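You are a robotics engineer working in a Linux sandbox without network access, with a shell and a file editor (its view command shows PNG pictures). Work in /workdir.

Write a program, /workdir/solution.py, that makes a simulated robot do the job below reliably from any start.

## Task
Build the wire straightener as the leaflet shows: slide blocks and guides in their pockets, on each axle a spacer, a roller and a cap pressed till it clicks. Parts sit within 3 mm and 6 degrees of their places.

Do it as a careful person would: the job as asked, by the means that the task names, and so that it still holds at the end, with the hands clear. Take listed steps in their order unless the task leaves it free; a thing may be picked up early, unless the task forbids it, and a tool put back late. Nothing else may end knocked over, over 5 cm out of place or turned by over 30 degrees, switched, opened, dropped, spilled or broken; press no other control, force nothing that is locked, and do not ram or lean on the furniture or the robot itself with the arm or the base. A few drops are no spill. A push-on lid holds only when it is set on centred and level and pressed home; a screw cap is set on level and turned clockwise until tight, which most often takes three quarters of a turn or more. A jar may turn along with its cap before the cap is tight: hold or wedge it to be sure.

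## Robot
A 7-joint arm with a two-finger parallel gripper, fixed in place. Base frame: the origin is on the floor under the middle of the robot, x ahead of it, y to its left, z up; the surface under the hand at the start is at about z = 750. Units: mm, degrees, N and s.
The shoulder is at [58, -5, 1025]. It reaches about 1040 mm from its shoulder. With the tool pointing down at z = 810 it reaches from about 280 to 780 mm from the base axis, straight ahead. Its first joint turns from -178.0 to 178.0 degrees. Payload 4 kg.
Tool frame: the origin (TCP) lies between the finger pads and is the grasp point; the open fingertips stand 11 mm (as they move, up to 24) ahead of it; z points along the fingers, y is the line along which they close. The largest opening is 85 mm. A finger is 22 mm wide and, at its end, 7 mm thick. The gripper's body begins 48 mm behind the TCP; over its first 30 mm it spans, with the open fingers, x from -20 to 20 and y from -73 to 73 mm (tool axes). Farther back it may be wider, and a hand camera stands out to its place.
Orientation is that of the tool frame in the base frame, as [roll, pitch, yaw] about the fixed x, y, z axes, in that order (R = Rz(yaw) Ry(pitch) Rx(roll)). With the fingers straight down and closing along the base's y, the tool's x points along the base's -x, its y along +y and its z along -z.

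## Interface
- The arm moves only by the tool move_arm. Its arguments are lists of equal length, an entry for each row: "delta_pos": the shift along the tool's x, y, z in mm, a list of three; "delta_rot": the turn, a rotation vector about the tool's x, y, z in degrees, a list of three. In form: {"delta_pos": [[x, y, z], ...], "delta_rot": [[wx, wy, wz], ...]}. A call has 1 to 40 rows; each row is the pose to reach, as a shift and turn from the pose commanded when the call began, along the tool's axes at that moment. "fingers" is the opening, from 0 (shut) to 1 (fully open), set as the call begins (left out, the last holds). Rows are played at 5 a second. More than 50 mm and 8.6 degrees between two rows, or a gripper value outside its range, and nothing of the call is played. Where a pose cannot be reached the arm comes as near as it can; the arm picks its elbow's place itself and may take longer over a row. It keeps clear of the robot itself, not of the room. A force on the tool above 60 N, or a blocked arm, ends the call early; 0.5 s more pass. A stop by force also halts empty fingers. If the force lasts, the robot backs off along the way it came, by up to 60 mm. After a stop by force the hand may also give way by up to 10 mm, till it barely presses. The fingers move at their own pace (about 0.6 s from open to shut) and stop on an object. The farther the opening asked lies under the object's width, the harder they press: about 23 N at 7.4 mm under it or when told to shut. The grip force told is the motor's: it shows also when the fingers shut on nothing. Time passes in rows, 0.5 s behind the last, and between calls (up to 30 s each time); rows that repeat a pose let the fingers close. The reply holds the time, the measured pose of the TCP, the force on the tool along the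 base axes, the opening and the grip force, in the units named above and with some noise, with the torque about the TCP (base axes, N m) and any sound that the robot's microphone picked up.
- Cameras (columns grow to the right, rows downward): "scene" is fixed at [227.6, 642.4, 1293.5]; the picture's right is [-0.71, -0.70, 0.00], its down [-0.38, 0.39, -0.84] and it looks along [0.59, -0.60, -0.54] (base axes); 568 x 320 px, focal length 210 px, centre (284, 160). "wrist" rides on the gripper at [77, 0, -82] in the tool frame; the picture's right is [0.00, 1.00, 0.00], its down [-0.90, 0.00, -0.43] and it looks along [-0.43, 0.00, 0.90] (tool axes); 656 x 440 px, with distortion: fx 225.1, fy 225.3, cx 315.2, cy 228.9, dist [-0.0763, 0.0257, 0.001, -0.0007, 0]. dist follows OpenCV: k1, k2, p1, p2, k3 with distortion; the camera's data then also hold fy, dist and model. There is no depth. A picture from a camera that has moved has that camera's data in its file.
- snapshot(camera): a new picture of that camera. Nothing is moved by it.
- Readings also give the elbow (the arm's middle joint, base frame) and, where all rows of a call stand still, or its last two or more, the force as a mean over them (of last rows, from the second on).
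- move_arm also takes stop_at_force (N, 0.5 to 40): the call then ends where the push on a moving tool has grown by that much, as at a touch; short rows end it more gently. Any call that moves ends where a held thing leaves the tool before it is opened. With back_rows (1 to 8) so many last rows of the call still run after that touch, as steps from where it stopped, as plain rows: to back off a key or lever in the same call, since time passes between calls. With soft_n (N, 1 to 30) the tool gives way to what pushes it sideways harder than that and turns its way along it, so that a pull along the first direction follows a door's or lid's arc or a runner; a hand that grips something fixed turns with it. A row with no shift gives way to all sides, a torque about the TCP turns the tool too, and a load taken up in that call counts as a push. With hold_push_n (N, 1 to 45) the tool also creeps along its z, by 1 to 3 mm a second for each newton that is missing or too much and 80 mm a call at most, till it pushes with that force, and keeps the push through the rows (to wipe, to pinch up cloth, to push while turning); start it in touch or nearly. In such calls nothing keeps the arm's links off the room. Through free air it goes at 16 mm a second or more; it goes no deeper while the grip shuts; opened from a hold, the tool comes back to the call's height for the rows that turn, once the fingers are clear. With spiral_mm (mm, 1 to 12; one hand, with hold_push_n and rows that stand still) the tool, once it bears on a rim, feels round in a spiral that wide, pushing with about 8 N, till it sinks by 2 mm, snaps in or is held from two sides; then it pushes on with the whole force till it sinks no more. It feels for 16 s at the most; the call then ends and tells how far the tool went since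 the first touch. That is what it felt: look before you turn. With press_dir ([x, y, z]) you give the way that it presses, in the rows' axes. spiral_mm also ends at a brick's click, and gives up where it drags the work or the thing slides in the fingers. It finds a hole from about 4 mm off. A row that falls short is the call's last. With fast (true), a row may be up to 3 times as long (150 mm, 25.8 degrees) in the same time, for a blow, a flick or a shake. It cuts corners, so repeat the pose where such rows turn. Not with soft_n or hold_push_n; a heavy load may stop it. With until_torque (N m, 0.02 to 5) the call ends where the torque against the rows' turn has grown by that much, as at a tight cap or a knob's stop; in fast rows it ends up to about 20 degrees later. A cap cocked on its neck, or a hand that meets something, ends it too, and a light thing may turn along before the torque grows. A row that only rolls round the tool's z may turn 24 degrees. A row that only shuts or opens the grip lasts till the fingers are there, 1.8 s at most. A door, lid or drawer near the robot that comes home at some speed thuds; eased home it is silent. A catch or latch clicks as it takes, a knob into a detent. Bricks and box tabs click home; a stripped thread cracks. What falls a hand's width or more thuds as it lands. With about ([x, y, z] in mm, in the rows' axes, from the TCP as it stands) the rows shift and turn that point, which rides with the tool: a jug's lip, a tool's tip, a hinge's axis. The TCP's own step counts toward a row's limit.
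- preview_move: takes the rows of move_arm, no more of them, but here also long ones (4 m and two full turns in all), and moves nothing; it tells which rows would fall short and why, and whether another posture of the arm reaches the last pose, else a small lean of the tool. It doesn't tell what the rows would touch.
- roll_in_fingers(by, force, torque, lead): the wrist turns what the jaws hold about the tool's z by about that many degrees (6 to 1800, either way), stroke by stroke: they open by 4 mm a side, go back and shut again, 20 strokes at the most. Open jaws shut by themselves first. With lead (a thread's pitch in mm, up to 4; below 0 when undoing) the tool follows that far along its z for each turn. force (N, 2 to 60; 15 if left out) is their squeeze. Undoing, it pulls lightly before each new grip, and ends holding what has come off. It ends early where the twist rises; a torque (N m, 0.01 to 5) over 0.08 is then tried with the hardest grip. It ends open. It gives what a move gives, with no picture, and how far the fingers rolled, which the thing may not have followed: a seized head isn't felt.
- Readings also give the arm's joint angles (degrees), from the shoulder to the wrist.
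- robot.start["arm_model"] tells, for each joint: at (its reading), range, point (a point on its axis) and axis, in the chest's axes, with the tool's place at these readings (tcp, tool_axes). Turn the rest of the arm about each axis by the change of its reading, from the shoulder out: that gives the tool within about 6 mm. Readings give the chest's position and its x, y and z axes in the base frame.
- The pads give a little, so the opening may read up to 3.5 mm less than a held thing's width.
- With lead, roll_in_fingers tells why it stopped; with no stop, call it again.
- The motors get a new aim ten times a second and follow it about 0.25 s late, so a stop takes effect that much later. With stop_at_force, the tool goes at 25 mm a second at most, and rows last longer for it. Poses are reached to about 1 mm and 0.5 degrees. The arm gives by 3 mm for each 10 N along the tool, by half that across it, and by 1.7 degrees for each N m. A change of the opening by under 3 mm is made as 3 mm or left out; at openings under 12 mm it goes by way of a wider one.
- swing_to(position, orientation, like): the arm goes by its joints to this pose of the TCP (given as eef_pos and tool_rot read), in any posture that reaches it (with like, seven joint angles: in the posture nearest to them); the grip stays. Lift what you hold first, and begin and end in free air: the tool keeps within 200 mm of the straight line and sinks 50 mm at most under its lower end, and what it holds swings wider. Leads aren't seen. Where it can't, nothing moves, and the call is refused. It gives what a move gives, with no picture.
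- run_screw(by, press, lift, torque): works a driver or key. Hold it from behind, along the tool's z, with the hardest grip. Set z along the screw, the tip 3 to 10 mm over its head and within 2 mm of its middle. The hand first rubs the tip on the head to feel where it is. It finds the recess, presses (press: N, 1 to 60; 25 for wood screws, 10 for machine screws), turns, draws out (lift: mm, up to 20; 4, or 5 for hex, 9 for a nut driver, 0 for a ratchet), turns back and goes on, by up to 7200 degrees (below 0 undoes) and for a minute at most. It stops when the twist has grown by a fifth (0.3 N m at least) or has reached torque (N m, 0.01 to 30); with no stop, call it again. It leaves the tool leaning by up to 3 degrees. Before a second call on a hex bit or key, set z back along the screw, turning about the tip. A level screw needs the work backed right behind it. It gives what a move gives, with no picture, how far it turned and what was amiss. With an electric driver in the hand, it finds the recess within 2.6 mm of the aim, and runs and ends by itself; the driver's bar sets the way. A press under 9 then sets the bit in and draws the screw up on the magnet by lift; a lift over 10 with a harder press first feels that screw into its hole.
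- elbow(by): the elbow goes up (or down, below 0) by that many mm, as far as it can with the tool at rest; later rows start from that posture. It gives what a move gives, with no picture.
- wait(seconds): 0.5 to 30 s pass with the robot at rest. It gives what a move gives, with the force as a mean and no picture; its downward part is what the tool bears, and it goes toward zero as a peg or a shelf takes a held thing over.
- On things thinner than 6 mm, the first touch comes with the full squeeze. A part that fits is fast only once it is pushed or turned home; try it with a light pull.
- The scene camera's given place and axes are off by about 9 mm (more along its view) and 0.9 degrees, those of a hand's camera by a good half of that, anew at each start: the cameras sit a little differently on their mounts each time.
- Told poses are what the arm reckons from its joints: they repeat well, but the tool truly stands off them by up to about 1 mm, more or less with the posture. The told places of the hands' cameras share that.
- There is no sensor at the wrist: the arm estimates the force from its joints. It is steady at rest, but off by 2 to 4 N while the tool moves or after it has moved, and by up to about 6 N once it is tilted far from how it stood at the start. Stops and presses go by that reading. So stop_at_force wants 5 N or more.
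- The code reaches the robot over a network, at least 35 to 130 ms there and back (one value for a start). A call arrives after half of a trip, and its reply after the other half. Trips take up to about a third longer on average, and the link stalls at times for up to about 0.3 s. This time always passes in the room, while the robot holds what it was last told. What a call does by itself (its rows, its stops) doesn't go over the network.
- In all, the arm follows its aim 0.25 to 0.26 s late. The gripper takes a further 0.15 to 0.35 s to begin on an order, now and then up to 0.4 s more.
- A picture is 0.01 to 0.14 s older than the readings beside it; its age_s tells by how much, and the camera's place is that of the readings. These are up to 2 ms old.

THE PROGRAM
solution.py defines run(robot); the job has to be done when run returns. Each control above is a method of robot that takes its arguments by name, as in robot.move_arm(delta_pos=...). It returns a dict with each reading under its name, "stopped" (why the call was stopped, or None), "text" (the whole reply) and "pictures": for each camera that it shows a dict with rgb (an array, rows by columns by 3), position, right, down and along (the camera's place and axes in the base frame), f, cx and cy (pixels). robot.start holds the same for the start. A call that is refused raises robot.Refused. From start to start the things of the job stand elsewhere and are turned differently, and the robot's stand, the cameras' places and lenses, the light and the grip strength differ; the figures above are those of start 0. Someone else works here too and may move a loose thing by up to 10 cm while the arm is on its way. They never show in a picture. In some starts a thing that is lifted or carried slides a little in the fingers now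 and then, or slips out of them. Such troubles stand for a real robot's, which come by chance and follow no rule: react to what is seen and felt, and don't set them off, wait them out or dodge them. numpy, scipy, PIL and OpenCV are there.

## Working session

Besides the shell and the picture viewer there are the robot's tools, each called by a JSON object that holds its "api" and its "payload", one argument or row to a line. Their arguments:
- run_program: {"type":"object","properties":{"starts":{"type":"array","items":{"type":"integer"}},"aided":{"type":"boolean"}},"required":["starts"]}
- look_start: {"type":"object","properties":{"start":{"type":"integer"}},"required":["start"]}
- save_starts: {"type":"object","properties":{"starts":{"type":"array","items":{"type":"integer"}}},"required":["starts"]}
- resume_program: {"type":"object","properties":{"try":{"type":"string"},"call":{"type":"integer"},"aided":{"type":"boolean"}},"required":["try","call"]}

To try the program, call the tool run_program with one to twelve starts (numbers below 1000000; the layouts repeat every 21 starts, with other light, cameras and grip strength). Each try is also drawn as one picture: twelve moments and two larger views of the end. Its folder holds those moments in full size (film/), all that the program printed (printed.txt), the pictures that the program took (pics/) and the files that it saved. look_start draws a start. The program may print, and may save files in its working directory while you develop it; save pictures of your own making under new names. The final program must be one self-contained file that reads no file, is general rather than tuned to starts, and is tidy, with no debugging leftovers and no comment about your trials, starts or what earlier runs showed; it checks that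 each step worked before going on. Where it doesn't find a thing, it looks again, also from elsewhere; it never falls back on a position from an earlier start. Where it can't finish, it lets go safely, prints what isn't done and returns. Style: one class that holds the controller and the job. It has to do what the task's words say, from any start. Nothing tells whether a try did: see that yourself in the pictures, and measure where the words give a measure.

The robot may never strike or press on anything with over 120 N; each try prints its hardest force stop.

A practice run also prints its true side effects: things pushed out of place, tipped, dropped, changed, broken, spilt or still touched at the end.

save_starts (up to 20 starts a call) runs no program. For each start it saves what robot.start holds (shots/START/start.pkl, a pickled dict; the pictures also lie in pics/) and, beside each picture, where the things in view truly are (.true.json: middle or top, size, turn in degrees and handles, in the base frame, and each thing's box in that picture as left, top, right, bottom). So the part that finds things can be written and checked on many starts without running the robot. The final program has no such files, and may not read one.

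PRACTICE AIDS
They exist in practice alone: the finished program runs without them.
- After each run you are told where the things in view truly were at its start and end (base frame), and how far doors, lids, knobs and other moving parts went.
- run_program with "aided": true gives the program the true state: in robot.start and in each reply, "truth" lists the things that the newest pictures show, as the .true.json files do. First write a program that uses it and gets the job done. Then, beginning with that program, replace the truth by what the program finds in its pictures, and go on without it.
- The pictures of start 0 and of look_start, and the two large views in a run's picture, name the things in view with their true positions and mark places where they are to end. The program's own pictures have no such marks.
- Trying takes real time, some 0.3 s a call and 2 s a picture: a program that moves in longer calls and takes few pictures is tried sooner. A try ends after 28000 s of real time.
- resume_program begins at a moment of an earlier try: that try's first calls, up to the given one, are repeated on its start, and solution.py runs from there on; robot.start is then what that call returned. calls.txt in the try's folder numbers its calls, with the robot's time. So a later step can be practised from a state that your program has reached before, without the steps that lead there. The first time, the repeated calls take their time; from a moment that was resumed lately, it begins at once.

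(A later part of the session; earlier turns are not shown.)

View /tmp/a.png

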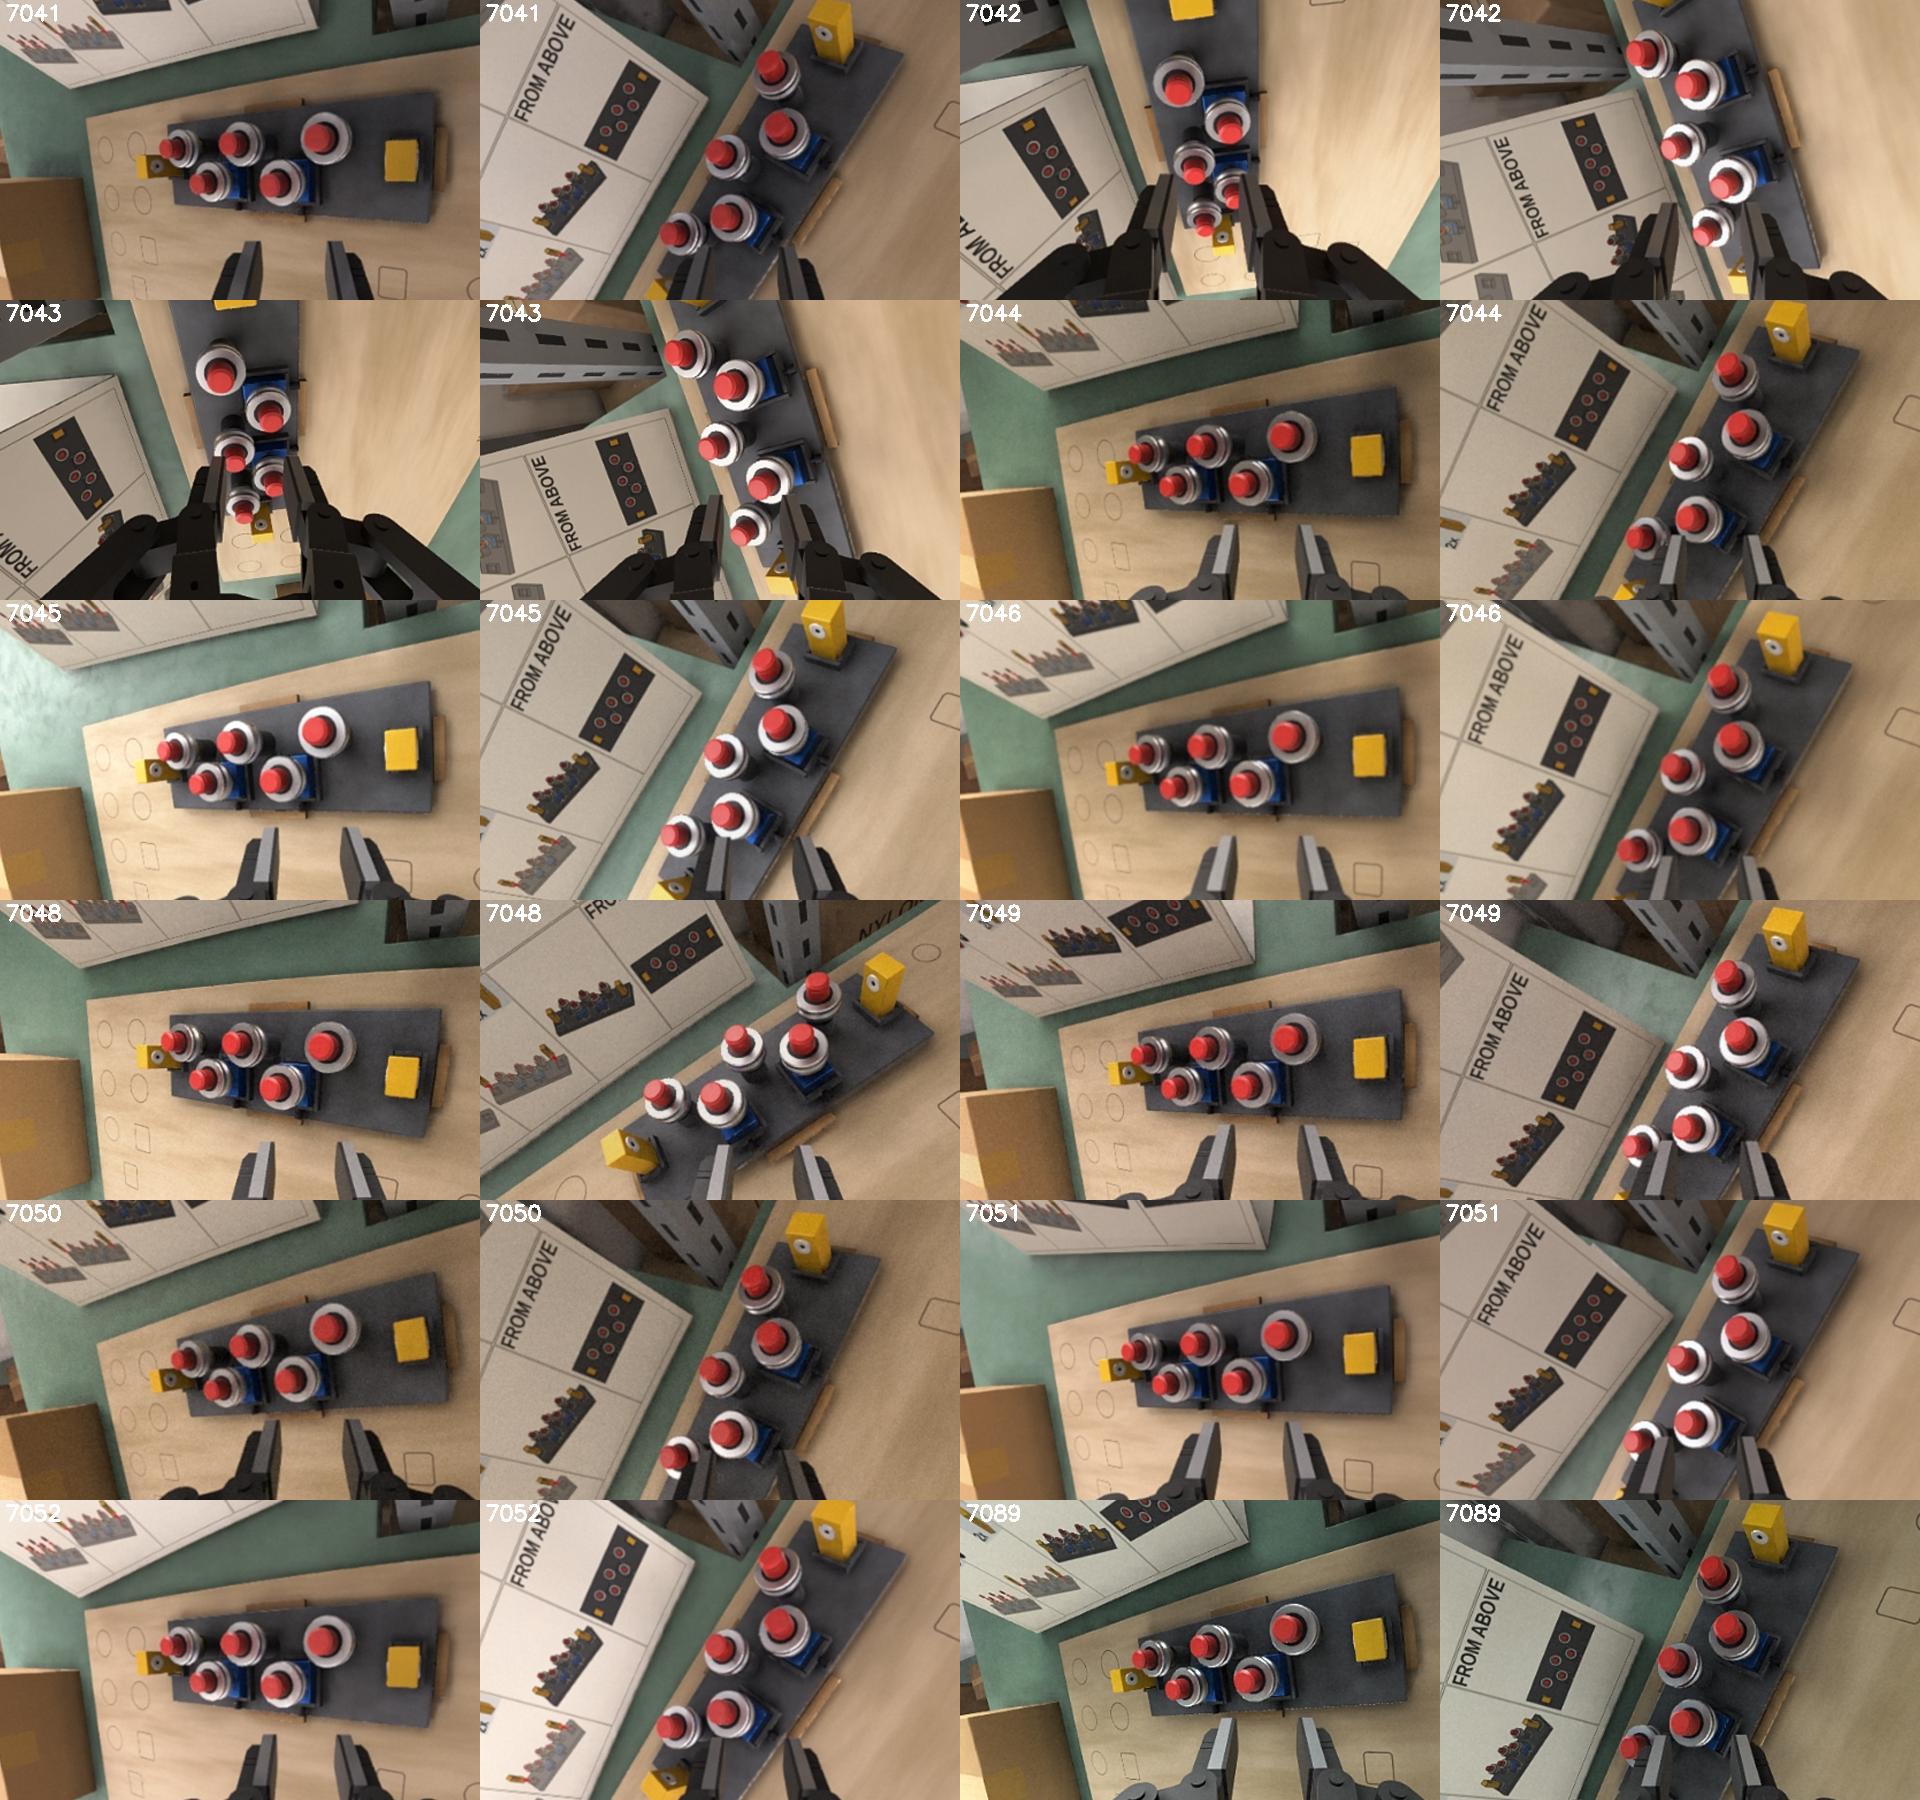

